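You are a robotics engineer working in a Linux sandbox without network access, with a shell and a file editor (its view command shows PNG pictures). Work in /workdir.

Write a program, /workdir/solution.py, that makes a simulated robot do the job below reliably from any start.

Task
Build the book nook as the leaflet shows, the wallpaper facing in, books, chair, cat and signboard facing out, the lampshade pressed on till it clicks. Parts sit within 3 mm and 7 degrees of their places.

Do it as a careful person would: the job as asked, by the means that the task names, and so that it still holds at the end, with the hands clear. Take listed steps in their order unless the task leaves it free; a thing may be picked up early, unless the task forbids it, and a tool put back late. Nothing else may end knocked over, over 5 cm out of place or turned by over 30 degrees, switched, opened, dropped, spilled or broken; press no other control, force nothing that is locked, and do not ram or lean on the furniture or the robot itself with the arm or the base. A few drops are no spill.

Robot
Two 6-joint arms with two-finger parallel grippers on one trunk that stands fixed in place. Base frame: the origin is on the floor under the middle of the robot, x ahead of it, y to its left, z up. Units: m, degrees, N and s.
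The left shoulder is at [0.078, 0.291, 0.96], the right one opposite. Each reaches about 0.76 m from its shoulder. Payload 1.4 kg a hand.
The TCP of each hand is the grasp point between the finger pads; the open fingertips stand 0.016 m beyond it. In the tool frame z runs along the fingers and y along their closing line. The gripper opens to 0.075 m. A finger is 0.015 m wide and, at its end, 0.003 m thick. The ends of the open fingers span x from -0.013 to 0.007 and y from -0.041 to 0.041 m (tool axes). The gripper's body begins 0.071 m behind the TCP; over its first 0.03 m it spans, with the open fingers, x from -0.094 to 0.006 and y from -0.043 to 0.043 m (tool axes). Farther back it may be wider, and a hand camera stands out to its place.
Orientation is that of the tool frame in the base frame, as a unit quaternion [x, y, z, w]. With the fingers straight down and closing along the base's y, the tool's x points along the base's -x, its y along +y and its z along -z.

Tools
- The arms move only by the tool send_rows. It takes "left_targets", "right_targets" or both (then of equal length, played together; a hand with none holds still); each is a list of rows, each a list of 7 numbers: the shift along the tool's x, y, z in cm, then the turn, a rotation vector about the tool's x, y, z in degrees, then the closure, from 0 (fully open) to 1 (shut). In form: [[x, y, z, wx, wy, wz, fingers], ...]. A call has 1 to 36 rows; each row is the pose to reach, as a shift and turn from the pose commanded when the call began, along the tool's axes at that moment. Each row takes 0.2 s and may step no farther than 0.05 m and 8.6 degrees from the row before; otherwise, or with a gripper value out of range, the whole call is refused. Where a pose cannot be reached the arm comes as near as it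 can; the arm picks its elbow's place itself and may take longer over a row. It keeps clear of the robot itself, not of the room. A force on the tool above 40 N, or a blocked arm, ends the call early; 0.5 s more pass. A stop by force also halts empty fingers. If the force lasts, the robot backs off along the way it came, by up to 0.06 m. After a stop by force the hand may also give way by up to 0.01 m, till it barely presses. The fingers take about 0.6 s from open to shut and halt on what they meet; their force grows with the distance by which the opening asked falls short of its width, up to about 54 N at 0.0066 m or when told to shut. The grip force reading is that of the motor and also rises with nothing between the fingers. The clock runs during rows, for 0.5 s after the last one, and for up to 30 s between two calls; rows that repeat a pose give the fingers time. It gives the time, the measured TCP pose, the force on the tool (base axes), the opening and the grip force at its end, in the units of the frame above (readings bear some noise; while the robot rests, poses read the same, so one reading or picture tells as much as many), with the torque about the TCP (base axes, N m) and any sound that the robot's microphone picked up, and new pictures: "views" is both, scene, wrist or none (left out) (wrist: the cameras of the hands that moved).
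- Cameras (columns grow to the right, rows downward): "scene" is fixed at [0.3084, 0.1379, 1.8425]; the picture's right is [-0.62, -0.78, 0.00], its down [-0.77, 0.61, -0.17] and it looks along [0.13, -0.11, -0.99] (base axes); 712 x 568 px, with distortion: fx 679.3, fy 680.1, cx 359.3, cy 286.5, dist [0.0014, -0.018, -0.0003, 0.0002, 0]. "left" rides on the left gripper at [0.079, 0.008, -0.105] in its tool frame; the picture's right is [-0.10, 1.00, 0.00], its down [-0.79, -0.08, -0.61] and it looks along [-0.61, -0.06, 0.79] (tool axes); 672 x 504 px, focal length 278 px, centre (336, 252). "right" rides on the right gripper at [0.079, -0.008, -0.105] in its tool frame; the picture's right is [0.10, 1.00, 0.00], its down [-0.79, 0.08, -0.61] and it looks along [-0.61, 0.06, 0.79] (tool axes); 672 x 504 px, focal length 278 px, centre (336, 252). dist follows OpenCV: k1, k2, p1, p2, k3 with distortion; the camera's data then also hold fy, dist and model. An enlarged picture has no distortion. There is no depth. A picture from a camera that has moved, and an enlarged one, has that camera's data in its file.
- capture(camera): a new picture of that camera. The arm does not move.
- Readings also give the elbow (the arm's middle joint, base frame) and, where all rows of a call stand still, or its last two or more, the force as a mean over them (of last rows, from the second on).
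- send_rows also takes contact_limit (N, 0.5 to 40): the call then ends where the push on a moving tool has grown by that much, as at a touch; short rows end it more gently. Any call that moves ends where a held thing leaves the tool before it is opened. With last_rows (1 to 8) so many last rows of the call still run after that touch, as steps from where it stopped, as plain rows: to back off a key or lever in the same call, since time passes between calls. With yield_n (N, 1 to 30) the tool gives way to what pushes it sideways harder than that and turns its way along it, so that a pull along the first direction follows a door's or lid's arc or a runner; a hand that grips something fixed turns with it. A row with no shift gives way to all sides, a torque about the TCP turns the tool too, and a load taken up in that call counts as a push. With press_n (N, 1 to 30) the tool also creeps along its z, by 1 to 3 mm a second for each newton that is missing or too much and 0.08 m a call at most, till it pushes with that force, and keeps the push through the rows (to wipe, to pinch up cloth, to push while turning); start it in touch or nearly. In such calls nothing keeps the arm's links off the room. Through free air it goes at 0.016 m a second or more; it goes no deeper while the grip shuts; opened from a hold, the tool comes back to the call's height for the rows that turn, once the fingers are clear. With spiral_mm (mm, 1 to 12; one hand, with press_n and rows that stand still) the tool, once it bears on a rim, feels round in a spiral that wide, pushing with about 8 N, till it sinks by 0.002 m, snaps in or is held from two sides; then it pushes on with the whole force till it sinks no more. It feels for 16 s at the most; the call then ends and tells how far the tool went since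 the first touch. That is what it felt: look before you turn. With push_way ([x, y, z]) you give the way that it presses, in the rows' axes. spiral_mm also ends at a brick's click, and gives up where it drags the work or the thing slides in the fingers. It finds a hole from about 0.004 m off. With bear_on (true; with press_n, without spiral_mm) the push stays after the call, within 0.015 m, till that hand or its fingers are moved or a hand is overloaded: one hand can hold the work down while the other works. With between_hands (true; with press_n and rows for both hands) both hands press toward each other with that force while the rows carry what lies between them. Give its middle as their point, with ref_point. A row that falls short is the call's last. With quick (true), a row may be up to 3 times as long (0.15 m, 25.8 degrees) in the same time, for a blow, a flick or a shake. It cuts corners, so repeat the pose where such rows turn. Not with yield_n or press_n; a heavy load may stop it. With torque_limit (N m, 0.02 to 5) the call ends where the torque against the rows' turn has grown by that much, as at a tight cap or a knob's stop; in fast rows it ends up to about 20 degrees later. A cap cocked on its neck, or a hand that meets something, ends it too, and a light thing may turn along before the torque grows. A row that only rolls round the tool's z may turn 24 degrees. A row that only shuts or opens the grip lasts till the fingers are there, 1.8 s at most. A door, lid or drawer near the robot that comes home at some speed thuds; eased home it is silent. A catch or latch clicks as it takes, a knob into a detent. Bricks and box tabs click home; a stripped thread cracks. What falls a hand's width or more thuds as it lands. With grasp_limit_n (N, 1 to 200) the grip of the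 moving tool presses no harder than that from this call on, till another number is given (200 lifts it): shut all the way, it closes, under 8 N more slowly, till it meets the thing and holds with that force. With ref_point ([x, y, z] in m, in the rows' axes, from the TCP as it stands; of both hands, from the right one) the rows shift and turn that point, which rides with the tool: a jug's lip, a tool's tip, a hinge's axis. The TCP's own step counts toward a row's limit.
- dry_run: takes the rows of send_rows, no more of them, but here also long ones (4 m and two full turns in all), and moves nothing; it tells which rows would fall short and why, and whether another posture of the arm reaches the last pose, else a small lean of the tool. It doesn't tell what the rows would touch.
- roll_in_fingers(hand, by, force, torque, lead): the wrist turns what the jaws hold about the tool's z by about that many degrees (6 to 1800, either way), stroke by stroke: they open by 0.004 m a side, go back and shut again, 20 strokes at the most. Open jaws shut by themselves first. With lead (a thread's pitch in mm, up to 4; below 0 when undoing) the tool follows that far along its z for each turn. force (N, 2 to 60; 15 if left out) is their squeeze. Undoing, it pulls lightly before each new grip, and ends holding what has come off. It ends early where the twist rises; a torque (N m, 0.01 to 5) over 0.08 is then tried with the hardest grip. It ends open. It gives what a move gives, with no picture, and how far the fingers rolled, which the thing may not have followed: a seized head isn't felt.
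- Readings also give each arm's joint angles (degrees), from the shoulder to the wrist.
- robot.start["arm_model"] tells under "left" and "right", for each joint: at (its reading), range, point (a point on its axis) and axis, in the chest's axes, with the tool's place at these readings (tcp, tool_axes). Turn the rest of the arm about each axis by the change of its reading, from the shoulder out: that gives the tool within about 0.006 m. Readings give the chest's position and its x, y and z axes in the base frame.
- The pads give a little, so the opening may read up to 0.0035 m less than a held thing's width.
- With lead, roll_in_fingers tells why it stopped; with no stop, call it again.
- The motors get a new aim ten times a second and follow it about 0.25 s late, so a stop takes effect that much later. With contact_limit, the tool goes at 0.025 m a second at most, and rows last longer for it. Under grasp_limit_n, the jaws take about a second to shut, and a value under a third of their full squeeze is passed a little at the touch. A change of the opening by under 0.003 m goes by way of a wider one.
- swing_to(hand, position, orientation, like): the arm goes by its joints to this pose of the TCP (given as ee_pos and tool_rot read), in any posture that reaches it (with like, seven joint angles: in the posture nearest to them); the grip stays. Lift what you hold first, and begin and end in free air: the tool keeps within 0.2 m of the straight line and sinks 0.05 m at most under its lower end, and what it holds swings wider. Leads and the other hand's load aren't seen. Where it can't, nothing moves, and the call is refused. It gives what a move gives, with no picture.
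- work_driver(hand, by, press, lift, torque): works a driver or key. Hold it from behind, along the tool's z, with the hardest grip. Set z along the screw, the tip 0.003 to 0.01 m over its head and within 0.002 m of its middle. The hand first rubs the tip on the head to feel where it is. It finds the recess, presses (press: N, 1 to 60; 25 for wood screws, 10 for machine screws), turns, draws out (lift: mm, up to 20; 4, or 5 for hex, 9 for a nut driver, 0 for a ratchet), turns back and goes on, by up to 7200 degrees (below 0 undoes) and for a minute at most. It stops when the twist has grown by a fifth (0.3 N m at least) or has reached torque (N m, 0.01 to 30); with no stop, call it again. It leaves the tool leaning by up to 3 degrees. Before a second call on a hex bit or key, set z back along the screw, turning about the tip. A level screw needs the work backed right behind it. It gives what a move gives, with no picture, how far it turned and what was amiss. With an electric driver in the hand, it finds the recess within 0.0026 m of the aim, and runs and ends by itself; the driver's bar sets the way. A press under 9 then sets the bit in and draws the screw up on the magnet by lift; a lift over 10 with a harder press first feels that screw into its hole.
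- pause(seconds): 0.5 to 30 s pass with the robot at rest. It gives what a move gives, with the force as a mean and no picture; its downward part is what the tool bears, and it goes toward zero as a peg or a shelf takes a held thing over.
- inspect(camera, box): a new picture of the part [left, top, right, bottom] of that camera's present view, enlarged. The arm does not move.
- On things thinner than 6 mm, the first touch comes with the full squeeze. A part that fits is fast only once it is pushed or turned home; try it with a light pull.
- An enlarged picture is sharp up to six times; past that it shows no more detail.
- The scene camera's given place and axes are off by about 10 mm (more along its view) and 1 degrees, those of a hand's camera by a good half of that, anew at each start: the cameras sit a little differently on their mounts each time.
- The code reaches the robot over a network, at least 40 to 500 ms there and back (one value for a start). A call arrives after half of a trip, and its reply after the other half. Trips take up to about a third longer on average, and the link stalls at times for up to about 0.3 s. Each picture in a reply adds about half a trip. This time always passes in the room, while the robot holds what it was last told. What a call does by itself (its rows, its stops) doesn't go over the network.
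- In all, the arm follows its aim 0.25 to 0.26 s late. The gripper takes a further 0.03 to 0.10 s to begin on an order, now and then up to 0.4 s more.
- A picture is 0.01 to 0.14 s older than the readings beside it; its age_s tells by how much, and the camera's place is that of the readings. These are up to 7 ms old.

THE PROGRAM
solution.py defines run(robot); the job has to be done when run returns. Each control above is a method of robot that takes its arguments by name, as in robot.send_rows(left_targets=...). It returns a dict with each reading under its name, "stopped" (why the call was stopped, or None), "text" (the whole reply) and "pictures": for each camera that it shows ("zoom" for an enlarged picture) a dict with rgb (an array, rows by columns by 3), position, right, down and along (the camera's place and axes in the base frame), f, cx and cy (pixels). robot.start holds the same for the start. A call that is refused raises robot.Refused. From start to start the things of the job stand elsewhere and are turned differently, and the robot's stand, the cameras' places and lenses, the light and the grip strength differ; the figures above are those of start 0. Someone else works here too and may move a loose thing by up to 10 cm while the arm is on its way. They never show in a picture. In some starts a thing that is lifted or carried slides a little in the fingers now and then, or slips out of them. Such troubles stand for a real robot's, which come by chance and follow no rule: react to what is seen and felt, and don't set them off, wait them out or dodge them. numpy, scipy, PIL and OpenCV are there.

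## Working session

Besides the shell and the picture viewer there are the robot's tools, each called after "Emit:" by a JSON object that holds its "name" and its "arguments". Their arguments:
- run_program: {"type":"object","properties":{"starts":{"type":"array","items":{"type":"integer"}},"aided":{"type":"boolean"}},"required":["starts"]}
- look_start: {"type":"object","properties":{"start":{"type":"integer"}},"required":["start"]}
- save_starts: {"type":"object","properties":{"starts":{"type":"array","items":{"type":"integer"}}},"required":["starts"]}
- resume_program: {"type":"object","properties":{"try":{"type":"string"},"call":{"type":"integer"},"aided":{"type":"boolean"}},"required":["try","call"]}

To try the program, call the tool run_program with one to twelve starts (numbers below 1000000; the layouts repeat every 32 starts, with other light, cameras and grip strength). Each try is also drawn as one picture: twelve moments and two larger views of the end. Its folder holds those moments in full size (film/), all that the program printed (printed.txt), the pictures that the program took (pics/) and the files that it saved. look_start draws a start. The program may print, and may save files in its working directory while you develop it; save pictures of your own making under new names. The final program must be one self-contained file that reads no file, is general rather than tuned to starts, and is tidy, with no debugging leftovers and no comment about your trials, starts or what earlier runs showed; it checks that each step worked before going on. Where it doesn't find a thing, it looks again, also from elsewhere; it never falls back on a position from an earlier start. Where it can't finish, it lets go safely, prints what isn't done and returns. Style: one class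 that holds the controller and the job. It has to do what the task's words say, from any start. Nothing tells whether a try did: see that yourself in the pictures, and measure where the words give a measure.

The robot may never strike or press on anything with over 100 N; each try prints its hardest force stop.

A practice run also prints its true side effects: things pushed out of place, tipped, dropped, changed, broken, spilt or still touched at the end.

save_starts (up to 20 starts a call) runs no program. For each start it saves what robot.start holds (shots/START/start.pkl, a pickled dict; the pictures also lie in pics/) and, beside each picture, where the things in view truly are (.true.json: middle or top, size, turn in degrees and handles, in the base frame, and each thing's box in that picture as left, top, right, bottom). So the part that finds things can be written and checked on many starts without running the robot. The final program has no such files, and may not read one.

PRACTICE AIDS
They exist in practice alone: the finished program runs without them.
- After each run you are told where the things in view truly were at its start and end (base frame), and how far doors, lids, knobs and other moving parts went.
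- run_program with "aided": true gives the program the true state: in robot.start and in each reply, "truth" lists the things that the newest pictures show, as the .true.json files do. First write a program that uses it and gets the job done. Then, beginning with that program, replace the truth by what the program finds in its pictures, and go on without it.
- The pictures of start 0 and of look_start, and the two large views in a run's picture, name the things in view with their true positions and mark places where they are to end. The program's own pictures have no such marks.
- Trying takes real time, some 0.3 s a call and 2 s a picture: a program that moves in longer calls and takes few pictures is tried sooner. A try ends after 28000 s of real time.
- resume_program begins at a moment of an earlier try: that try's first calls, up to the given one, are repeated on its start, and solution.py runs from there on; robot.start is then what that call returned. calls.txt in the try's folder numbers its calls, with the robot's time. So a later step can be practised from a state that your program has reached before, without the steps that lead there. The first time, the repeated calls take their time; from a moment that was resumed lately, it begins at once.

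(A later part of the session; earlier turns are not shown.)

```bash
cd /workdir && cat src/vision.py; cat exp/dbg.py
```

```text
# ---------------------------------------------------------------- solids and pictures

UNKNOWN = (math.nan,) * 3


class Solid:
    """A convex piece, given by its corners in mm. Its paint is a colour, or a function of place and normal."""

    def __init__(self, corners, paint, outline=True):
        points = np.array(corners, float) * MM
        hull = ConvexHull(points)
        self.points, self.paint = points[hull.vertices], paint
        self.planes = hull.equations[np.unique(np.round(hull.equations, 5) + 0.0, axis=0, return_index=True)[1]]
        self.centre = (points.min(0) + points.max(0)) / 2
        self.radius = np.linalg.norm(points - self.centre, axis=1).max()
        edges = []
        for face, (tri, others) in enumerate(zip(hull.simplices, hull.neighbors)):
            for k, other in enumerate(others):
                n, m = hull.equations[face, :3], hull.equations[other, :3]
                if outline and other > face and n @ m < 0.9999:
                    edges.append([points[tri[k - 1]], points[tri[k - 2]], n, m])
        self.edges = np.array(edges).reshape(-1, 4, 3)

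    def colours(self, points, normals):
        return self.paint(points / MM, normals) if callable(self.paint) else self.paint


def box(xs, ys, zs, paint, outline=True):
    return Solid([(x, y, z) for x in xs for y in ys for z in zs], paint, outline)


def lathe(profile, paint, at=(0, 0), sides=24, outline=True):
    """A convex solid of revolution through the (radius, height) pairs."""
    a = np.arange(sides) * 2 * math.pi / sides
    grow = 2 / (1 + math.cos(math.pi / sides))
    return Solid([(at[0] + grow * r * c, at[1] + grow * r * s, z)
                  for r, z in profile for c, s in zip(np.cos(a), np.sin(a))], paint, outline)


def rectangle(x, y, width, height):
    return np.array([(-1, -1), (1, -1), (1, 1), (-1, 1), (-1, -1)]) * (width / 2, height / 2) + (x, y)


def ellipse(x, y, a, b):
    t = np.linspace(0, 2 * math.pi, 65)
    return np.c_[x + a * np.cos(t), y + b * np.sin(t)]


def marks(lines, axis, level, side):
    """Lines drawn on the face at this level of an axis, which looks to this side, as edges."""
    normal = side * np.eye(3)[axis]
    lines = [np.insert(np.array(line, float), axis, level, axis=1) * MM for line in lines]
    return np.array([[a, b, normal, normal] for line in lines for a, b in zip(line, line[1:])])


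class Shape:
    """Solids and the lines drawn on them. The bulk is what the hands keep clear of."""

    def __init__(self, solids, *drawn, bulk=None):
        self.solids, self.bulk = solids, bulk or solids
        self.edges = np.concatenate([s.edges for s in solids] + list(drawn))
        bend = (self.edges[:, 2] * self.edges[:, 3]).sum(1)
        self.crease = (bend < 0.85) | (bend > 0.99999)
        self.points = np.concatenate([s.points for s in solids])
        self.low, self.high = self.points.min(0), self.points.max(0)
        self.corners = np.array([(x, y, z) for x in (self.low[0], self.high[0]) for y in (self.low[1], self.high[1])
                                 for z in (self.low[2], self.high[2])])
        self.centres = np.array([s.centre for s in solids])
        self.radii = np.array([s.radius for s in solids])


def shape_cloud(shape):
    """Points along the edges of a shape, some 5 mm apart."""
    ends = np.concatenate([solid.edges[:, :2] for solid in shape.solids])
    points = np.concatenate([np.linspace(a, b, int(np.linalg.norm(b - a) / (5 * MM)) + 2) for a, b in ends] + [shape.points])
    return points[np.unique(np.round(points / (4 * MM)), axis=0, return_index=True)[1]]


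class Body:
    def __init__(self, shape, at, name=""):
        self.shape, self.pose, self.name = shape, at, name


def cast(eye, rays, bodies, shrink=0.0):
    """Distance, colour and normal of what each ray meets first."""
    depth = np.full(len(rays), np.inf)
    colour, normal = np.full((len(rays), 3), np.nan), np.zeros((len(rays), 3))
    for body in bodies:
        R = body.pose[:3, :3]
        origin, ways = (eye - body.pose[:3, 3]) @ R, rays @ R
        to = body.shape.centres - origin
        near = (to ** 2).sum(1)[:, None] - (to @ ways.T) ** 2 < body.shape.radii[:, None] ** 2
        for k in np.flatnonzero(near.any(1)):
            solid, i = body.shape.solids[k], np.flatnonzero(near[k])
            slope = ways[i] @ solid.planes[:, :3].T
            t = -(solid.planes[:, :3] @ origin + solid.planes[:, 3] + shrink) / np.where(slope == 0, 1e-12, slope)
            entries = np.where(slope < 0, t, -np.inf)
            face, enter = entries.argmax(1), entries.max(1)
            hit = (enter > 0) & (enter < np.where(slope >= 0, t, np.inf).min(1)) & (enter < depth[i])
            if hit.any():
                i, n = i[hit], solid.planes[face[hit], :3]
                depth[i], normal[i] = enter[hit], n @ R.T
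                colour[i] = solid.colours(origin + ways[i] * enter[hit, None], n)
    return depth, colour, normal


def logs(rgb):
    return np.log(np.asarray(rgb, np.float32) + 8)


def chroma(log_rgb):
    return log_rgb[..., ::2] - log_rgb[..., 1:2]


class View:
    """A picture and the pose of its camera (x right, y down, z along the view)."""

    def __init__(self, picture, at=None, balance=(0, 0, 0)):
        self.rgb = picture["rgb"]
        axes = np.array([picture["right"], picture["down"], picture["along"]]).T
        self.given = pose(Rotation.from_matrix(axes).as_matrix(), picture["position"])
        self.pose = self.given if at is None else at
        self.f = np.array([picture["f"], picture.get("fy", picture["f"])])
        self.centre = np.array([picture["cx"], picture["cy"]]) - 0.5
        self.size = np.array(self.rgb.shape[1::-1])
        self.balance = np.array(balance, np.float32)
        self.smooth = cv2.GaussianBlur(self.rgb.astype(np.float32), (0, 0), 0.6)

    @property
    def eye(self):
        return self.pose[:3, 3]

    def project(self, points):
        c = (points - self.eye) @ self.pose[:3, :3]
        return c[..., :2] / np.maximum(c[..., 2:], 1e-3) * self.f + self.centre

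    def rays(self, pixels):
        d = (np.asarray(pixels) - self.centre) / self.f
        return unit(np.concatenate([d, np.ones_like(d[..., :1])], -1)) @ self.pose[:3, :3].T

    def on_level(self, pixels, z):
        rays = self.rays(pixels)
        return self.eye + rays * (z - self.eye[2]) / rays[..., 2:]

    def inside(self, pixels, margin=3):
        return ((pixels > margin) & (pixels < self.size - 1 - margin)).all(-1)

    def sample(self, pixels):
        p = pixels.astype(np.float32)
        return cv2.remap(self.smooth, p[..., 0], p[..., 1], cv2.INTER_LINEAR, borderMode=cv2.BORDER_REPLICATE)


def visible_edges(view, targets, others, most):
    """Points on the edges that the view should show: place, pixel, image normal and the colours on both sides."""
    ends = []
    for body in targets:
        edges = body.shape.edges
        sight = unit(apply(inv(body.pose), view.eye) - edges[:, 0])
        one, two = (sight * edges[:, 2]).sum(1), (sight * edges[:, 3]).sum(1)
        keep = (one * two < 0) | (body.shape.crease & (np.minimum(one, two) > 0.12))
        ends.append(apply(body.pose, edges[keep, :2]))
    ends = np.concatenate(ends)
    middle = np.maximum((ends.mean(1) - view.eye) @ view.pose[:3, 2], 0.04)
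    sight = unit(ends.mean(1) - view.eye)
    length = np.linalg.norm(np.cross(ends[:, 1] - ends[:, 0], sight), axis=1) * view.f[0] / middle
    total = np.cumsum(length)
    s = np.arange(2, total[-1] if len(total) else 0, 4.0)
    k = np.searchsorted(total, s)
    way = ends[k, 1] - ends[k, 0]
    points = ends[k, 1] - way * ((total[k] - s) / length[k])[:, None]
    keep = np.flatnonzero(view.inside(view.project(points)) & ((points - view.eye) @ view.pose[:3, 2] > 0.03))
    keep = keep[np.linspace(0, len(keep) - 1, min(len(keep), most)).astype(int)]
    points, way = points[keep], unit(way[keep])
    bodies = list(targets) + list(others)
    distance = np.linalg.norm(points - view.eye, axis=1)
    keep = cast(view.eye, unit(points - view.eye), bodies, 0.12 * MM)[0] > distance
    points, way, distance = points[keep], way[keep], distance[keep]
    pixels = view.project(points)
    along = unit(view.project(points + way * 1e-5) - pixels)
    across = along[:, ::-1] * (-1, 1)
    depth, colour, normal = (a.reshape(2, len(points), *a.shape[1:]) for a in cast(
        view.eye, view.rays(np.concatenate([pixels - 2 * across, pixels + 2 * across])), bodies))
    step = 25 * distance / view.f[0]
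    same = ((np.nan_to_num(colour[0]) == np.nan_to_num(colour[1])).all(1) & ((normal[0] * normal[1]).sum(1) > 0.9)
            & (np.abs(np.minimum(depth, 9)[0] - np.minimum(depth, 9)[1]) < step))
    keep = ~same & (depth.min(0) > distance - step)
    return points[keep], pixels[keep], across[keep], colour[:, keep]


def edge_candidates(view, pixels, across, colours, reach):
    """Where, across each expected edge, the picture has steps, and how well each fits the expected colours."""
    s = np.arange(-reach - 4, reach + 5)
    line = pixels[:, None] + across[:, None] * s[:, None]
    along = across[:, None, ::-1] * (1, -1)
    rgb = sum(view.sample(line + along * t) for t in (-2.4, -1.2, 0, 1.2, 2.4)) / 5
    level = logs(rgb) + view.balance
    slope = np.linalg.norm(rgb[:, 4:-2] - rgb[:, 2:-4], axis=2)
    before, at, after = slope[:, :-2], slope[:, 1:-1], slope[:, 2:]
    peak = (at >= before) & (at > after) & view.inside(line[:, 4:-4], 1)
    offset = s[4:-4] + 0.5 * (before - after) / np.minimum(before - 2 * at + after, -1e-6)
    contrast = at / (rgb[:, 4:-4].mean(2) + 40)
    weight = peak * contrast ** 2 / (contrast ** 2 + 0.16 ** 2)
    for seen, wanted in ((level[:, 1:-7], colours[0]), (level[:, 7:-1], colours[1])):
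        spread = 0.2 ** 2 + (4 * np.exp(-seen.mean(2))) ** 2
        miss = ((chroma(seen) - chroma(logs(wanted))[:, None]) ** 2).sum(2) / spread
        miss += (np.maximum(np.abs(seen.mean(2) - logs(wanted).mean(1)[:, None]) - 0.6, 0) / 0.35) ** 2
        weight = weight * np.where(np.isnan(miss), 0.7, 0.25 + 0.75 * np.exp(-0.5 * miss))
    best = np.argsort(-weight, axis=1)[:, :2 + reach // 3]
    weight = np.take_along_axis(weight, best, 1)
    return np.where(weight > 0, np.take_along_axis(offset, best, 1), 1e3), weight


class Fit:
    """Lays bodies that move as one onto the edges in a view. The others stay, and may hide them.

    The unknown is a small shift and turn in the first body's frame, with the covariance expected beforehand.
    Afterwards: motion (base frame), support (share of the plain edges that were found) and count (edge points in sight).
    """

    def __init__(self, view, bodies, covariance, others=()):
        self.view, self.frame, self.bodies, self.others = view, bodies[0].pose, bodies, others
        self.covariance, self.prior = covariance, np.linalg.inv(covariance)
        self.vector = np.zeros(6)
        self.support, self.count, self.evidence, self.plainness = 0.0, 0, np.zeros((6, 6)), None

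    @property
    def motion(self):
        return self.frame @ from_vector(self.vector) @ inv(self.frame)

    def gather(self, reach):
        view, motion = self.view, self.motion
        bodies = [Body(body.shape, motion @ body.pose) for body in self.bodies]
        points, pixels, across, colours = visible_edges(view, bodies, self.others, 450 + 50 * len(bodies))
        self.count = len(points)
        if self.count < 12:
            return None
        contrast = np.square(colours[0] - colours[1]).sum(1) / (colours.mean((0, 2)) + 40) ** 2
        self.plainness = np.nan_to_num(np.maximum(contrast / (contrast + 0.3 ** 2), 0.1), nan=0.7)
        c = (points - view.eye) @ view.pose[:3, :3]
        g = across * view.f / c[:, 2:]
        g = np.c_[g, -(g * c[:, :2]).sum(1) / c[:, 2]] @ view.pose[:3, :3].T
        rows = np.c_[g, np.cross(points - bodies[0].pose[:3, 3], g)] @ np.kron(np.eye(2), self.frame[:3, :3])
        return rows, *edge_candidates(view, pixels, across, colours, reach)

    @staticmethod
    def match(found, step, sigma):
        rows, offsets, weights = found
        return weights * np.exp(-0.5 * ((offsets - (rows @ step)[:, None]) / sigma) ** 2)

    def descend(self, found, step, sigmas):
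        rows, offsets, _ = found
        for sigma in sigmas:
            match = self.match(found, step, sigma)
            total = match.sum(1) + 0.08
            trust = min(1.0, 150 / len(rows)) / max(sigma, 0.7) ** 2
            self.evidence = trust * rows.T @ (rows * (match.sum(1) / total)[:, None])
            pull = trust * rows.T @ ((match * offsets).sum(1) / total)
            step = np.linalg.solve(self.evidence + self.prior, pull - self.prior @ self.vector)
        return step

    def merit(self, found, step, sigma):
        v = self.vector + step
        return 60 * np.log(1 + self.match(found, step, sigma).max(1) / 0.15).mean() - 0.5 * v @ self.prior @ v

    def search(self, reach):
        """Tries the shifts that move the outline by up to so many pixels, and refines the best few."""
        found = self.gather(int(reach * 1.2) + 3)
        if found:
            rows = found[0]
            root = np.linalg.cholesky(self.covariance)
            gain, axes = np.linalg.eigh(root.T @ rows.T @ rows @ root / len(rows))
            axes, gain = root @ axes[:, -3:], np.sqrt(2 * np.maximum(gain[-3:], 1e-9))
            pitch = max(2.0, reach / 7)
            ticks = [np.arange(-n, n + 1) * pitch / g for g in gain for n in [int(min(reach, 3 * g) / pitch)]]
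            ticks[0] = ticks[0][np.abs(ticks[0]) * gain[0] < 3.5 * pitch]
            steps = np.stack(np.meshgrid(*ticks), -1).reshape(-1, 3) @ axes.T
            few = [a[::max(1, len(rows) // 150)] for a in found]
            order = list(np.argsort([-self.merit(few, step, 0.8 * pitch) for step in steps]))
            tried = []
            while order and len(tried) < 5:
                first = steps[order[0]]
                tried.append(self.descend(found, first, np.geomspace(1.2 * pitch, 1.0, 14)))
                order = [k for k in order if np.sqrt(np.mean((few[0] @ (steps[k] - first)) ** 2)) > 1.2 * pitch]
            self.vector = self.vector + max(tried, key=lambda step: self.merit(found, step, 1.2))
        return self.refine()

    def refine(self, rounds=((7, 2.5), (4, 1.2))):
        for reach, sigma in rounds:
            found = self.gather(reach)
            if not found:
                self.support = 0.0
                return self
            step = self.descend(found, np.zeros(6), np.geomspace(sigma, 0.8, 8))
            self.vector = self.vector + step
            self.support = np.average(np.minimum(self.match(found, step, 1.0).max(1) / 0.25, 1), weights=self.plainness)
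        return self

import time, pickle, sys; SENDS=open('sends.pkl','wb')
LOG=open('log.txt','w'); FITS=open('fits.pkl','wb')
SC=np.array([1e3,1e3,1e3,1/RAD,1/RAD,1/RAD]); J=[None]
def log(*a):
    LOG.write(' '.join(np.array2string(x,precision=1 if np.abs(x).max()>.5 else 2,suppress_small=True,max_line_width=200) if isinstance(x,np.ndarray) else f'{x:.3g}' if isinstance(x,float) else str(x) for x in a)+'\n'); LOG.flush()
NPIC=[0]; NCALL=[0]
CLOCK=[0]; LAST=[None]
def clock(job=None): return round(CLOCK[0])
class Counted:
    def __init__(s,r): s.r=r; s.start=r.start; s.Refused=r.Refused
    def __getattr__(s,n):
        def f(**k):
            NCALL[0]+=1; r=getattr(s.r,n)(**k); s.last=r
            if 'clock' in r and n!='inspect': CLOCK[0]=r['clock']; LAST[0]=r
            extra=[l for l in r.get('text','').split('\n') if not l.startswith(('left_','right_','left joints','right joints','chest','clock','stops so far','picture','zoom','Picture'))and l.strip()]
            if n!='inspect' and (extra or r.get('stopped')): log('      call',NCALL[0],r.get('stopped'),str(extra)[:300])
            return r
        return f
def patch(name):
    def deco(f):
        old=getattr(BookNook,name); setattr(BookNook,name,lambda *a,**k:f(old,*a,**k))
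    return deco
@patch('__init__')
def _(old,self,robot): J[0]=self; old(self,Counted(robot))
@patch('picture')
def _(old,self,eye,*a,**k):
    v=old(self,eye,*a,**k); NPIC[0]+=1; v.n=NPIC[0]; v.call=NCALL[0]; v.drawn={}; return v
def draw(view,name,f):
    if f.count>12:
        view.drawn[name]=visible_edges(view,[Body(b.shape,f.motion@b.pose) for b in f.bodies],f.others,900)[1]
    im=(255*(view.rgb[:,:,::-1]/255)**0.75).astype(np.uint8)
    for i,px in enumerate(view.drawn.values()):
        for u in np.round(px).astype(int): im[u[1],u[0]]=[(255,255,0),(255,0,255),(0,255,255),(0,255,0)][i%4]
    cv2.imwrite(f'p{view.n:03d}.jpg',im,[1,88])
@patch('fit')
def _(old,self,eye,view,thing,*a,**k):
    t=time.process_time(); f=old(self,eye,view,thing,*a,**k)
    log(f'      fit p{view.n} {eye.side[0]} {thing.name} {f.support:.2f} n{f.count} d',f.vector*SC,'sd',np.sqrt(np.diag(f.covariance))*SC,f'{time.process_time()-t:.1f}s')
    if thing.name not in view.drawn: draw(view,thing.name,f)
    return f
@patch('accept')
def _(old,self,eye,view,thing,f):
    draw(view,thing.name,f); old(self,eye,view,thing,f)
    pickle.dump(dict(n=view.n,call=view.call,name=thing.name,eye=getattr(eye,'side','scene'),cam=eye.camera,pose=thing.pose,held=isinstance(thing.parent,Arm),support=f.support,balance=view.balance,
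       hand=(eye.pose,eye.gap) if isinstance(eye,Arm) else None,others=[(b.name,b.pose) for b in f.others if b.name]),FITS); FITS.flush()
def told(name,show):
    @patch(name)
    def _(old,self,*a,**k):
        log(f'{"  "*DEPTH[0]}> {name}',*show(*a),f't{clock()} c{NCALL[0]} cpu{time.process_time():.0f}'); DEPTH[0]+=1
        try: return old(self,*a,**k)
        finally: DEPTH[0]-=1
DEPTH=[0]
def xyz(T): return np.r_[T[:3,3]*1e3,yaw_of(T)/RAD]
for n_,s_ in dict(survey=lambda:(),review=lambda:(),calibrate=lambda a:(a.side,),examine=lambda p:(p.name,),explore=lambda m,v:([t.name for t in m],),
    take=lambda a,t,k:(a.side,t.name,'lean',LEANS[k%len(LEANS)],'head',t.kind.grips[k].heading,'skew',t.kind.grips[k].skew,xyz(t.pose)),
    mount=lambda a,p:(p.name,'gap',a.gap*1e3,'in hand',to_vector(inv(turn(1,math.pi))@p.relative)*SC),set_down=lambda a,s,c:(xyz(s[0]),len(s)),slide=lambda b,h,g:(b.name,xyz(b.pose),xyz(g)),let_go=lambda a,p:(),right=lambda w:(w.leaning*1e3,)).items(): told(n_,s_)
@patch('recognise')
def _(old,self,eye,view,thing,*a,**k):
    r=old(self,eye,view,thing,*a,**k); log('    recognise',thing.name,float(r[0]),xyz(r[1])); return r
def miss(job,part):
    M=inv(job.seat(part))@part.pose; M=M@min(part.kind.turns,key=lambda T:abs(yaw_of(M@T))); return to_vector(M)*SC
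@patch('look')
def _(old,self,arm,part):
    before=miss(self,part); r=old(self,arm,part); log('    look',f'p{NPIC[0]}',part.name,'before',before,'after',miss(self,part),'' if r else 'UNSEEN'); return r
@patch('watch')
def _(old,self,part):
    before=miss(self,part); old(self,part); log('    WATCH',f'p{NPIC[0]}',part.name,'before',before,'after',miss(self,part))
_books=books_in_front
def books_in_front(view,shelf):
    side = np.sign(apply(inv(shelf), view.eye)[1])
    points = np.stack(np.meshgrid(np.linspace(-22, 22, 60), side * 9.95, np.linspace(10, 22, 7)), -1)[0] * MM
    level = logs(view.sample(view.project(apply(shelf, points))))
    log('    books p%d'%view.n,float(np.median(np.abs(level[3:] - level[:-3]).mean((0, 2)))),side); return _books(view,shelf)
def save(job,name):
    S=dict(b=(job.belief.blocks,job.belief.mean,job.belief.covariance),n=NPIC[0],calls=NCALL[0],
      things={n:(getattr(t.parent,'name',getattr(t.parent,'side',None)),t.local,t.seated) for n,t in job.things.items()},
      arms=[dict({k:v for k,v in vars(a).items() if k not in('robot','belief','reply','lens','load')},load=a.load.name if a.load else None) for a in job.arms],
      scene=(job.scene.lens.given,job.scene.balance),extra={k:v for k,v in vars(job).items() if k not in('robot','belief','arms','scene','things','floor','parts','rack','shade','setbacks','lost','ghosts')},
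      layout=dict(mat=job.mat,poses={t.name:t.pose for t in job.things.values() if t.known}))
    pickle.dump(S,open(name,'wb'))
def load(job,name):
    S=pickle.load(open(name,'rb')); job.belief.blocks,job.belief.mean,job.belief.covariance=S['b']; NPIC[0]=S['n']; NCALL[0]=S['calls']; par=dict(job.things,**{a.side:a for a in job.arms})
    for n,(p,l,s) in S['things'].items(): t=job.things[n]; t.parent=par.get(p); t.local=l; t.seated=s
    for a,d in zip(job.arms,S['arms']): vars(a).update(d); a.load=job.things.get(a.load)
    job.scene.lens.given,job.scene.balance=S['scene']; vars(job).update(S['extra'])
@patch('step')
def _(old,self):
    save(self,f's{NCALL[0]:04d}.pkl'); return old(self)
def calib(job):
    for arm in job.arms:
        b=job.belief[arm.side+' joints']; log(arm.side,'offsets',b[:6]/RAD,'sag',b[6:9]*100,'backlash',b[9:12]/RAD,'eye',job.belief[arm.side+' eye']*SC,'lag',arm.lag/RAD,'fric',arm.friction/RAD)
@patch('send')
def _(old,job,self,aims,*a,**k):
    q0,a0,lag,fr=self.angles,self.solve(self.aim)[0],self.lag,self.friction
    try: old(job,self,aims,*a,**k)
    finally:
        pickle.dump(dict(side=self.side,call=NCALL[0],q0=q0,a0=a0,aims=self.solve(np.array(aims))[0],q=self.angles,lag=lag,fr=fr,load=getattr(self.load,'name',None),by=sys._getframe(3).f_code.co_name,F=LAST[0][self.side+'_force'],coarse=self.own_angles(LAST[0][self.side+'_joint angles']),gap=self.gap),SENDS); SENDS.flush()
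_tr=Trouble.__init__
def _t(self,text,lost=None): log('!! TROUBLE',text,f't{clock()} c{NCALL[0]} p{NPIC[0]}'); _tr(self,text,lost)
Trouble.__init__=_t
@patch('get_to_know')
def _(old,self):
    old(self); log('get_to_know ok'); calib(self); save(self,'end.pkl')
@patch('approve')
def _(old,self,arm,part):
    try: old(self,arm,part)
    finally:
        if part.known: log('    APPROVE',f'p{NPIC[0]}',part.name,part.seated,miss(self,part))
_print=print
def print(*a):
    import traceback
    if isinstance(a[-1],Exception) and not isinstance(a[-1],Trouble): log('Traceback',traceback.format_exc()[-900:]); log('END exc')
    _print(*a)
_run=run
def run(robot):
    import traceback
    try: _run(robot)
    except Exception: log('Traceback',traceback.format_exc()[-700:]); print(traceback.format_exc()[-80:])
    job=J[0]; save(job,'last.pkl'); log('END',f't{clock()} c{NCALL[0]} p{NPIC[0]} cpu{time.process_time():.0f} rss{__import__("resource").getrusage(0).ru_maxrss//1024}',[p.name for p in job.parts if not p.seated]); print('seated',sum(p.seated for p in job.parts))
```

```bash
cd /workdir && cat src/kit.py
```

```text
# ---------------------------------------------------------------- the kit, in mm; the front of a part is its -y

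TABLE_Z = 0.74
PLY, SLOT, TAB, PEG, BOARD, SHELF, WALL = 4.9, 5.4, 9.0, 4.5, 15.0, 30.0, 120.0
MAT, OAK, BIRCH, CHAR, CUT = (125, 150, 120), (210, 155, 87), (215, 175, 118), (38, 30, 22), (85, 65, 50)
BRASS, WALNUT, OCHRE, BLACK = (115, 95, 25), (82, 60, 43), (160, 115, 42), (30, 30, 30)
FLOOR_PEGS = [(-56, 43), (-20, 43), (56, 42), (10, 14), (30, 14), (-28, -8), (20, -28)]


def peg(x, y, z, paint=(190, 150, 100)):
    return lathe([(2.5, z), (2.5, z + 2.4), (1.9, z + 3.8), (0.8, z + PEG)], paint, (x, y), 12)


def coat(ground, axis, side, *areas, rest=None):
    """Paint with convex areas of other colours on the faces that look to this side of an axis."""
    def paint(points, normals):
        colour = np.tile(np.array(ground, float), (len(points), 1))
        flat = np.delete(points, axis, axis=1)
        for line, shade in areas:
            way, to = np.diff(line, axis=0), flat[:, None] - line[:-1]
            colour[(way[:, 0] * to[..., 1] >= way[:, 1] * to[..., 0]).all(1)] = shade
        away = normals[:, axis] * side < 0.5
        colour[away] = ground if rest is None else rest(normals[away])
        return colour
    return paint


def plywood(ground=(150, 115, 70), *areas):
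    return coat(ground, 1, -1, *areas, rest=lambda n: np.where(n[:, 1:2] > 0.5, (150, 115, 70), CUT))


def plate(outline, paint):
    return Solid([(x, y, z) for x, z in outline for y in (-PLY / 2, PLY / 2)], paint)


def mirrored(outline):
    return [(side * x, z) for x, z in outline for side in (-1, 1)]


def tab(x, width, z=0.0, length=-TAB):
    end = z + length
    half = [(width / 2, z), (width / 2, end - math.copysign(1.3, length)), (width / 2 - 1.3, end)]
    return plate(np.array(mirrored(half)) + (x, 0), plywood())


def rounded(width, low, high, radius):
    corners = ((1, high - radius), (-1, high - radius), (-1, low + radius), (1, low + radius))
    line = [(side * (width / 2 - radius) + radius * math.cos(a), z + radius * math.sin(a))
            for k, (side, z) in enumerate(corners) for a in (k + np.arange(5) / 4) * math.pi / 2]
    return np.array(line + line[:1])


def cushion(xs, ys, zs, radius=3.1):
    a = np.radians([0, 30, 60, 90])
    ways = np.array([(math.cos(u) * math.cos(v), math.sin(u) * math.cos(v), math.sin(v)) for u in a for v in a])
    return Solid(np.concatenate([(x, y, z) + radius * (ways - 1) * (i, j, k) for x, i in zip(xs, (-1, 1))
                                 for y, j in zip(ys, (-1, 1)) for z, k in zip(zs, (-1, 1))]), OCHRE)


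def tube(path, radius, paint):
    """A bent rod through these (x, z) points."""
    t, points = np.radians(range(0, 360, 30)), np.insert(np.array(path, float), 1, 0, axis=1)
    rings = [radius * (np.outer(np.cos(t), np.cross(unit(way), (0, 1, 0))) + np.outer(np.sin(t), (0, 1, 0)))
             for way in np.diff(points, axis=0)]
    return [Solid(np.r_[a + ring, b + ring], paint) for a, b, ring in zip(points, points[1:], rings)]


def board(length, width, colour, areas=(), pegs=()):
    """A floor plate or rack: a dark cut edge over a paler base."""
    xs, ys = (-length / 2, length / 2), (-width / 2, width / 2)
    top = box(xs, ys, (-10, 0), coat(colour, 2, 1, *areas, rest=lambda n: CHAR))
    solids = [top, box(xs, ys, (-BOARD, -10), UNKNOWN, False)] + [peg(x, y, 0) for x, y in pegs]
    return Shape(solids, *([marks([line for line, _ in areas], 2, 0, 1)] if areas else []))


def floor_shape():
    red = (187, 76, 61)
    rug = [(ellipse(7, -10, 46 - inset, 36 - inset), colour) for inset, colour in
           ((0, red), (4.1, (245, 220, 160)), (5.8, red), (9.5, (85, 105, 105)), (12.4, red))]
    slots = [(x, 60, 20.9, SLOT) for x in (-40, 40)] + [(x, y, SLOT, 20.9) for x in (-75, 75) for y in (-35, 35)]
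    slots += [(-50, -46, 16.9, SLOT), (20, -60, 12.9, SLOT), (56, -60, 12.9, SLOT)]
    return board(170, 140, OAK, rug + [(rectangle(*slot), CHAR) for slot in slots], FLOOR_PEGS)


def shelf_shape(colour, pegs):
    books = rectangle(0, 17.05, 51, 19.9)
    case = box((-28, 28), (-9.95, 9.95), (0, SHELF), coat(colour, 1, -1, (books, UNKNOWN)))
    return Shape([case] + [peg(x, 0, SHELF) for x in pegs], marks([books], 1, -9.95, -1))


def turned(colour, *profiles, top=None, sides=24):
    return Shape([lathe(profile, colour, sides=sides) for profile in profiles] + ([top] if top else []))


def chair_shape():
    return Shape([box((-18.1, 18.1), (-15, 15), (0, 5.5), (60, 42, 30)), cushion((-17, 17), (8.5, 16.1), (5.5, 42)),
                  cushion((-12.1, 12.1), (-16, 9.2), (5.5, 16)), cushion((-19.1, -12.1), (-15, 12.3), (5.5, 25.2)),
                  cushion((12.1, 19.1), (-15, 12.3), (5.5, 25.2))])


def plant_shape():
    return Shape([lathe([(6.75, 0), (8.4, 11.2), (7.5, 11.7)], (105, 60, 38)),
                  lathe([(6.1, 12), (8.3, 15.6), (8.3, 19.1), (7.2, 21.5), (3.5, 24.4)], (80, 120, 60), sides=16)])


def teapot_shape():
    china = (185, 186, 175)
    belly = lathe([(6.65, 0), (8.27, 5), (8.12, 9.3), (7.48, 10.8), (4.8, 13.5), (0.1, 17)], china)
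    return Shape([belly] + tube([(-7, 4.6), (-11.2, 5), (-11.2, 11.2), (-6, 11.75)], 0.8, china)
                 + tube([(7, 6.6), (10.4, 7.9), (12.05, 12.2)], 1.2, china))


def wall_shape(width, tabs, paper, frame, inner, top_tabs=(-45, 45)):
    areas = [(rectangle(0, 17, width + 2, 36), (65, 45, 25)), frame, inner]
    solids = [plate(rectangle(0, 60, width, 120), plywood(paper, *areas))]
    solids += [tab(x, 20) for x in (-tabs, tabs)] + [tab(x, 14, 120, 8) for x in top_tabs]
    return Shape(solids, marks([[(-width / 2, 35), (width / 2, 35)], frame[0], inner[0]], 1, -PLY / 2, -1))


def sign_shape():
    ink, lines = (38, 32, 42), [rounded(96 - 2 * inset, inset, 26 - inset, 4.2 - inset / 2) for inset in (1.45, 2.5)]
    face = plate(rounded(96, 0, 26, 4.2), plywood(ink, (lines[0], (130, 110, 70)), (lines[1], ink)))
    return Shape([face, tab(0, 30)], marks(lines, 1, -PLY / 2, -1))


def railing_shape():
    paint = plywood((125, 102, 65))
    bars = [(0, 2.6, 56, 5.2), (0, 23.6, 56, 5)] + [(x, 13.15, 5, 15.9) for x in (-13, 0, 13)]
    bars += [(x, 13.15, 4.5, 15.9) for x in (-25.75, 25.75)]
    return Shape([plate(rectangle(*bar), paint) for bar in bars] + [tab(x, 12) for x in (-18, 18)])


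def cat_shape():
    belly = np.maximum(ellipse(0, 8, 5.1, 9), (-9, 0))
    paint = plywood((150, 92, 35), (belly, (150, 138, 112)))
    body = mirrored([(11.9, 0), (13.5, 8.2), (12.9, 13.9), (10.5, 20), (6.2, 24.5)])
    head = mirrored([(6.2, 24.5), (8.3, 27), (8.9, 29.8), (8.2, 35.9), (3.2, 37.3)])
    ears = [[(8.2 * side, 35.9), (8 * side, 41.9), (3.2 * side, 37.3)] for side in (-1, 1)]
    return Shape([plate(outline, paint) for outline in [body, head] + ears] + [tab(0, 16)],
                 marks([belly[np.r_[-10:0, 1:43]]], 1, -PLY / 2, -1))


def beam_shape():
    slots = [rectangle(x, 0, 5.5, 15.2) for x in (-75, 75)] + [rectangle(0, 0, 31, 5.5)]
    paint = coat((125, 90, 70), 2, 1, *[(slot, UNKNOWN) for slot in slots], rest=lambda n: (60, 42, 32))
    return Shape([box((-85, 85), (-12, 12), (0, 8.8), paint)], marks(slots, 2, 8.8, 1))


def leaflet_shape():
    card = [(x, y + back, z) for x in (-210, 210) for y, z in ((0, 0), (148.5, 257.2)) for back in (0, 2)]
    prop = [(x, y, z) for x in (-208, 208) for y, z in ((5, 0), (175, 0), (150, 250))]
    steps = [box((-210, 210), (y, 175), (0, min(1.75 * y + 35, 258)), UNKNOWN) for y in range(0, 150, 15)]
    return Shape([Solid(card, (215, 215, 195)), Solid(prop, UNKNOWN, False)], bulk=steps)


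PAD, TIP = np.array([-1.5, 0, 11]) * MM, np.array([3.5, 0, 15.5]) * MM
FINGER_END = np.array([[6.5, 0, 16], [-6, 0, 16]]) * MM
LEANS = (-22.5, -15, -7.5, 0, 7.5, 15, 22.5, 30, 37.5, 43, 47, 50, 53)
DETOUR = 7.0
ALONG, ACROSS, AROUND = (0, 180), (90, 270), range(0, 360, 15)
LIFT = (np.eye(4), shift(z=28 * MM))


def slanted(side, across, height, slant, swing=0.0):
    """A plate off its seat toward one side and leaning that way, with the ends of its tabs at this place."""
    return (shift(0, side * across * MM, (height - TAB) * MM) @ turn(2, swing * RAD) @ turn(0, -side * slant * RAD)
            @ shift(z=TAB * MM))


def grips(point, width, headings=AROUND, skews=(0,), pad=PAD, extra=0.0, lowest=1.5):
    """Ways to take a part at a point where it is this wide. A skewed hand turns the part as it shuts."""
    return [SimpleNamespace(point=np.array(point) * MM, width=width * MM, heading=heading, skew=skew, pad=pad,
                            cost=extra, lowest=min(lowest, point[2]) * MM) for heading in headings for skew in skews]


def peg_grips():
    pairs = [(np.array(a), np.array(b)) for a, b in itertools.combinations(FLOOR_PEGS, 2) if 30 < math.dist(a, b) < 55]
    return [grip for a, b in pairs for grip in grips((*(a + b) / 2, 0), math.dist(a, b) + 5,
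            math.atan2(*(b - a)[::-1]) / RAD + np.array(ACROSS), pad=TIP, extra=np.linalg.norm(a + b) / 80)]


class Kind:
    """A thing of the kit: its shape, the hand's poses to hold it, and its seat (x, y, z, turn) on the floor plate.

    Symmetry is how many of its turns look the same, 0 for a round part. Depth is how far it sinks into its seat.
    Holds of one family leave the part in the hand in the same way.
    """

    def __init__(self, name, shape, ways=(), seat=(0, 0, 0, 0), on=(), symmetry=1, depth=PEG):
        self.name, self.shape, self.on, self.symmetry, self.depth = name, shape, on, symmetry, depth * MM
        self.seat = upright(*np.array(seat[:3]) * MM, seat[3] * RAD)
        self.turns = turns(symmetry or 24)
        self.cloud, self.outward = shape_cloud(shape), 1 if name.endswith("wall") else -1
        self.way_in = LIFT + ((slanted(self.outward, 4, 9, 8.5),) if depth == TAB else ())
        self.grips, holds, families, spans, costs = [], [], [], [], []
        for grip, lean in itertools.product(ways, LEANS):
            hold = tool_pose(grip.point, (grip.heading + grip.skew) * RAD, lean * RAD) @ shift(*-grip.pad)
            hold[2, 3] += max(0, grip.lowest - apply(hold, FINGER_END)[:, 2].min())
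            self.grips.append(grip)
            holds.append(hold)
            costs.append(grip.cost + ((lean - 12) / 25) ** 2)
            families.append((*grip.point, grip.width, lean, grip.heading % (360 / symmetry) if symmetry else 0))
            x, y, z = apply(inv(hold), self.cloud).T
            between = (x < 10 * MM) & (x > 0.9 * np.minimum(z, 0) - 24 * MM)
            spans.append(round(2 * np.abs(y[between]).max(), 3) if grip.skew else grip.width)
        self.holds, self.spans, self.costs = np.array(holds), np.array(spans), np.array(costs)
        self.skews = np.array([abs(grip.skew) / 8 for grip in self.grips])
        self.square = self.skews == 0
        self.coarse = self.square & np.array([grip.heading % 30 != 15 for grip in self.grips], bool)
        self.families = np.unique(np.array(families), axis=0, return_inverse=True)[1].ravel() if ways else None

    def by_family(self, costs):
        """The least of the holds' costs in each family, along the last axis."""
        order = np.argsort(self.families, kind="stable")
        return np.minimum.reduceat(costs[..., order], np.flatnonzero(np.diff(self.families[order], prepend=-1)), -1)


def kit():
    """The leaflet, the two racks, the floor plate and then the parts in the leaflet's order."""
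    skews = (0, -13, 13, -26, 26)
    shelf = grips((0, 0, 21), 20, ALONG, skews) + grips((0, 0, 21), 56, ACROSS, skews, extra=0.3)
    chair = grips((0, 0, 17), 38.2, ACROSS, skews) + grips((0, 0, 12), 32, ALONG, skews, extra=1)
    wall = [grip for x in (0, -25, 25) for grip in grips((x, 0, 107), PLY, ALONG, extra=abs(x) / 50)]
    lamp = turned(BRASS, [(9.8, 0), (9.8, 5.3), (4.45, 8.6)], [(4.45, 8.6), (4.45, 29.6)],
                  [(4.45, 29.6), (5.85, 34.2), (5.85, 47.6), (4.45, 52.3)], [(4.45, 52.3), (4.45, 62)],
                  top=peg(0, 0, 62, BRASS))
    shade = turned((205, 185, 135), [(12.9, 0), (13.7, 0.7), (13.3, 4.6), (9.2, 19.1)], sides=32)
    stool = turned((52, 98, 90), [(9.1, 0), (10.5, 12), (8, 15)])
    leg = turned(WALNUT, [(9.8, 0), (9.9, 5.5), (4.15, 9)], [(4.15, 9), (4.15, 11.4)],
                 [(4.15, 11.4), (6.5, 13.7), (6.5, 24)], top=peg(0, 0, 24))
    disc = turned((195, 155, 100), [(16.2, 0), (17, 8.6)], top=peg(0, 0, 8.6), sides=32)
    window = wall_shape(144, 40, (125, 115, 85), (rectangle(33, 77, 46, 62), (40, 30, 22)),
                        (rectangle(33, 77, 40.4, 56.4), (80, 100, 115)), ())
    picture = wall_shape(125, 35, (35, 70, 45), (rectangle(-6.5, 78.8, 40, 42.5), (130, 85, 30)),
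                         (rectangle(-6.5, 78.8, 34.6, 37.1), (130, 120, 95)))
    clock = wall_shape(125, 35, (115, 48, 36), (ellipse(0, 82, 16, 16), (45, 35, 25)),
                       (ellipse(0, 82, 13.6, 13.6), (170, 170, 145)))
    beam, side_walls = (beam_shape(), grips((0, 0, 7), 24, ALONG, lowest=3.2)), ("picture wall", "clock wall")
    teapot = grips((0, 0, 9), 16.9, [heading for heading in AROUND if not 50 < heading % 180 < 130])
    teapot += grips((0, 0, 9), 16.9, (30, 210), (30, 45)) + grips((0, 0, 9), 16.9, (150, 330), (-30, -45))
    return [
        Kind("leaflet", leaflet_shape()),
        Kind("wall rack", board(160, 120, BIRCH)),
        Kind("small rack", board(260, 50, BIRCH)),
        Kind("floor", floor_shape(), peg_grips()),
        Kind("red shelf", shelf_shape((130, 52, 45), (-18, 18)), shelf, (-38, 43, 0, 0)),
        Kind("green shelf", shelf_shape((52, 92, 56), (-18, 18)), shelf, (-38, 43, SHELF, 0), ["red shelf"]),
        Kind("blue shelf", shelf_shape((48, 66, 102), (0,)), shelf, (-38, 43, 2 * SHELF, 0), ["green shelf"]),
        Kind("pot plant", plant_shape(), grips((0, 0, 13), 17), (-38, 43, 3 * SHELF, 0), ["blue shelf"], 0),
        Kind("lamp stand", lamp, grips((0, 0, 40), 11.9), (56, 42, 0, 0), symmetry=0),
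        Kind("lampshade", shade, grips((0, 0, 6), 27), (56, 42, 62, 0), ["lamp stand"], 0),
        Kind("armchair", chair_shape(), chair, (20, 14, 0, 0)),
        Kind("footstool", stool, grips((0, 0, 11), 21), (20, -28, 0, 0), symmetry=0),
        Kind("table leg", leg, grips((0, 0, 19), 13), (-28, -8, 0, 0), symmetry=0),
        Kind("table disc", disc, grips((0, 0, 7), 34), (-28, -8, 24, 0), ["table leg"], 0),
        Kind("teapot", teapot_shape(), teapot, (-28, -8, 32.6, 0), ["table disc"]),
        Kind("railing", railing_shape(), grips((0, 0, 18), PLY, ALONG), (38, -60, 0, 0), depth=TAB),
        Kind("cat", cat_shape(), grips((0, 0, 24), PLY, ALONG), (-50, -46, 0, 0), depth=TAB),
        Kind("window wall", window, wall, (0, 60, 0, 0), depth=TAB),
        Kind("picture wall", picture, wall, (-75, 0, 0, 90), depth=TAB),
        Kind("clock wall", clock, wall + grips((0, 0, 107), PLY, ALONG, skews[1:], extra=2 * DETOUR), (75, 0, 0, -90), depth=TAB),
        Kind("back beam", *beam, (0, 45, 120, 0), side_walls, 2, 8),
        Kind("front beam", *beam, (0, -45, 120, 0), side_walls, 2, 8),
        Kind("signboard", sign_shape(), grips((0, 0, 16), PLY, ALONG), (0, -45, 128.8, 0), ["front beam"], depth=TAB),
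    ]


RACKED = {"clock wall": ("wall rack", 0, -42), "picture wall": ("wall rack", 0, 0), "window wall": ("wall rack", 0, 42),
          "signboard": ("small rack", -70, 0), "railing": ("small rack", 35.5, 0), "cat": ("small rack", 107.5, 0)}
BACKDROP = Body(Shape([box((-200, 1400), (-1000, 1200), (600, 660), MAT, False)]), np.eye(4))
ROBOT_STAND = Body(Shape([box((-100, 175), (-430, 430), (700, 850), UNKNOWN, False)]
                         + [lathe([(102, 850), (102, 1250)], UNKNOWN, (60, y), 12, False) for y in (-300, 300)]), np.eye(4))
```

```bash
cd /workdir && grep -n "armchair" runs/037_start14/log.txt | grep -v "fit p[0-9]* s" | sed -n 1,60p | cut -c1-220; cat tmp/ed.py; cat tmp/w1.py | head -60
```

```text
40:    recognise armchair 1.56 [ 528.  -109.8  740.   179. ]
101:> examine armchair t104 c51 cpu16
102:      fit p34 l armchair 0.80 n330 d [-0.3  3.5 -2.4  0.1 -0.   0. ] sd [3.3 6.1 3.  0.3 0.4 8.5] 0.1s
103:      fit p34 l armchair 0.36 n319 d [ 9.3 -2.1 -5.  -0.5  0.4  0.3] sd [6.1 3.3 3.  0.4 0.3 8.5] 0.1s
104:      fit p34 l armchair 0.42 n271 d [-0.5  1.3  1.4 -0.2  0.1  0.2] sd [3.3 6.1 3.  0.3 0.4 8.5] 0.1s
105:      fit p34 l armchair 0.24 n297 d [ -6.3  -1.9  -2.8   0.5  -0.2 -11.8] sd [6.1 3.3 3.  0.4 0.3 8.5] 0.1s
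106:    recognise armchair 1.31 [ 526.7 -105.6  740.   179.3]
107:      fit p34 l armchair 0.80 n330 d [-1.   3.3 -2.5  0.1 -0.  -0. ] sd [3.3 6.1 2.9 0.3 0.4 8.5] 0.1s
365:> take right armchair lean 0 head 270 skew 0 [ 528.5 -105.9  739.9  179.5] t479 c233 cpu49
366:      fit p102 r armchair 0.96 n280 d [ 0.8 -0.8 -0.2  0.6  0.1 -0.3] sd [2.3 2.8 1.7 0.2 0.3 0.5] 0.0s
367:      fit p103 r armchair 0.93 n295 d [ 1.5 -1.3 -0.4  0.2 -0.1  0. ] sd [0.9 1.1 1.  0.2 0.2 0.3] 0.0s
368:      fit p104 r armchair 0.93 n275 d [ 0.3 -1.4  5.1 -1.  -0.7 -0.8] sd [1.  1.  0.7 1.1 0.9 0.9] 0.0s
369:> mount armchair gap 36.7 in hand [  1.7   0.5 -34.6   0.   -1.1  89.1] t493 c241 cpu50
373:      fit p105 r armchair 0.63 n212 d [-0.2  2.   3.6  1.1  0.1 -0.1] sd [0.2 0.4 0.6 0.3 0.3 0.2] 0.0s
374:      fit p105 r armchair 0.64 n215 d [-0.3  2.2  3.9  1.2  0.3 -0.2] sd [0.9 2.6 2.7 6.  2.  3.6] 0.1s
375:      fit p105 r armchair 0.65 n215 d [-0.3  2.2  4.   1.1  0.3 -0.2] sd [0.9 2.6 6.1 6.  2.  3.6] 0.0s
376:    look p105 armchair before [-1.7  0.2 19.4 -2.5 -0.4  0.3] after [-2.8 -0.5 18.7 -2.   0.1  0. ] 
380:      fit p106 r armchair 0.57 n212 d [-0.2  1.7  2.8  0.6  0.1  0. ] sd [0.2 0.4 0.6 0.3 0.3 0.2] 0.0s
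381:      fit p106 r armchair 0.57 n214 d [-0.2  1.9  3.2  0.6  0.1  0. ] sd [0.9 2.6 2.7 6.  2.  3.6] 0.1s
382:      fit p106 r armchair 0.58 n212 d [-0.2  1.9  3.3  0.6  0.1 -0. ] sd [0.9 2.6 6.1 6.  2.  3.6] 0.0s
383:    look p106 armchair before [ 0.2 -0.5  9.1 -1.5 -1.2  0.3] after [ 0.6 -0.8 10.  -1.6 -1.2  0.3] UNSEEN
387:      fit p107 r armchair 0.49 n212 d [-0.2  1.7  2.8  0.8  0.1  0. ] sd [0.2 0.4 0.6 0.3 0.4 0.2] 0.0s
388:      fit p107 r armchair 0.50 n213 d [-0.3  1.9  3.   0.9  0.2  0. ] sd [0.9 2.6 2.7 6.  2.  3.6] 0.1s
389:      fit p107 r armchair 0.51 n213 d [-0.3  2.   3.1  0.8  0.2  0. ] sd [0.9 2.6 6.1 6.  2.  3.6] 0.0s
390:    look p107 armchair before [-1.   1.5  0.2  0.3  0.2  0. ] after [-0.6  0.5  0.6  0.1  0.  -0.1] UNSEEN
394:      fit p108 r armchair 0.29 n214 d [-0.8 -0.2 -0.   0.1 -0.2  0.4] sd [0.5 0.5 0.3 0.5 0.5 0.9] 0.0s
395:      fit p108 r armchair 0.49 n143 d [ -0.5   1.9   2.3 -14.1  -0.4   0.1] sd [3.  3.  3.  5.  5.  5.1] 0.0s
398:      fit p109 l armchair 0.08 n336 d [ 0.5 -0.4  0.  -0.3 -0.6  0.5] sd [0.5 0.5 0.3 0.5 0.5 0.9] 0.0s
399:      fit p109 l armchair 0.87 n332 d [ -1.2   2.8   3.2 -14.5   0.3   0.3] sd [3.  3.  3.  5.  5.  5.1] 0.1s
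400:!! TROUBLE the armchair is not in its seat t529 c256 p109
401:    APPROVE p109 armchair False [ -1.2   2.8   3.2 -14.5   0.3   0.3]
404:!! TROUBLE the armchair is out of reach t542 c260 p110
407:!! TROUBLE the armchair is out of reach t542 c261 p111
410:!! TROUBLE the armchair is out of reach t542 c262 p112
413:!! TROUBLE the armchair is out of reach t542 c263 p113
416:!! TROUBLE the armchair is out of reach t542 c264 p114
419:!! TROUBLE the armchair is out of reach t542 c265 p115
422:!! TROUBLE the armchair is out of reach t542 c266 p116
425:!! TROUBLE the armchair is out of reach t542 c267 p117
426:END t542 c267 p117 cpu102 rss203 ['armchair', 'footstool', 'table leg', 'table disc', 'teapot', 'railing', 'cat', 'window wall', 'picture wall', 'clock wall', 'back beam', 'front beam', 'signboard']
def sub(path,a,b,cnt=1):
    path='/workdir/'+path; s=open(path).read(); assert s.count(a)>=1,(path,a); open(path,'w').write(s.replace(a,b) if cnt==0 else s.replace(a,b,cnt))
def between(path,a,b,new):
    path='/workdir/'+path; s=open(path).read(); i=s.index(a); j=s.index(b,i) if b else len(s); open(path,'w').write(s[:i]+new+s[j:])
J,A,R,K,Y,V,B='src/job.py','src/arm.py','src/room.py','src/kit.py','src/eyes.py','src/vision.py','src/belief.py'
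import sys,re
exec(open('/workdir/tmp/new.py').read())
from PIL import Image
def rd(p):
    f=open(p,'rb')
    while True:
        try: yield pickle.load(f)
        except EOFError: return
def pic(d,n):
    f=sorted(glob.glob(f'{d}/pics/*_zoom.png'))[n-1]; P=json.load(open(f[:-4]+'.json')); P['rgb']=np.array(Image.open(f))[...,:3]; return P
K={k.name:k for k in kit()}; SC=np.array([1e3,1e3,1e3,1/RAD,1/RAD,1/RAD])
def in_grip(rel,*dev):
    pad=inv(rel)@shift(*PAD); axes=np.block([[pad[:3,:3],np.cross(pad[:3,3],pad[:3,:3].T).T],[np.zeros((3,3)),pad[:3,:3]]]); return axes*dev*np.repeat((MM,RAD),3)
def cases(d):
    F=list(rd(d+'/fits.pkl'))
    for f in F:
        if f['held'] and f['name'].endswith('wall') and f['hand'] is not None and math.dist(f['hand'][0][:3,3],apply(f['pose'],(0,0,.107)))<.05:
            v=View(pic(d,f['n']),f['cam'],f['balance']); b=[Body(K[f['name']].shape,f['pose'])]
            others=in_line(v.eye,b,[Body(K[q].shape,T) for q,T in f['others']]+[Body(finger_shape(f['hand'][1]),f['hand'][0]),Body(PALM,f['hand'][0])])+[BACKDROP]
            yield f,v,b,others,inv(f['hand'][0])@f['pose']
if __name__=='__main__':
  for d in sorted(glob.glob(f'/workdir/runs/{sys.argv[1]}')):
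    for f,v,b,others,rel in cases(d):
        base=in_grip(rel,.4,.4,.3,.5,.2,.5); out=[]
        for more in (np.zeros((6,1)),np.c_[in_grip(rel,1.5,0.1,1.5,.1,3,.1),spread(0,6,0,0)]):
            c=base@base.T+more@more.T; fit=Fit(v,b,c,others).search(int(np.clip(3*blur_of(v,b,c),6,90))); out.append(fit)
        print(d[-11:],f['n'],f['name'][:5],f'{out[0].support:.2f} {out[1].support:.2f}',out[1].count,(out[1].vector*SC).round(1),flush=True)
```

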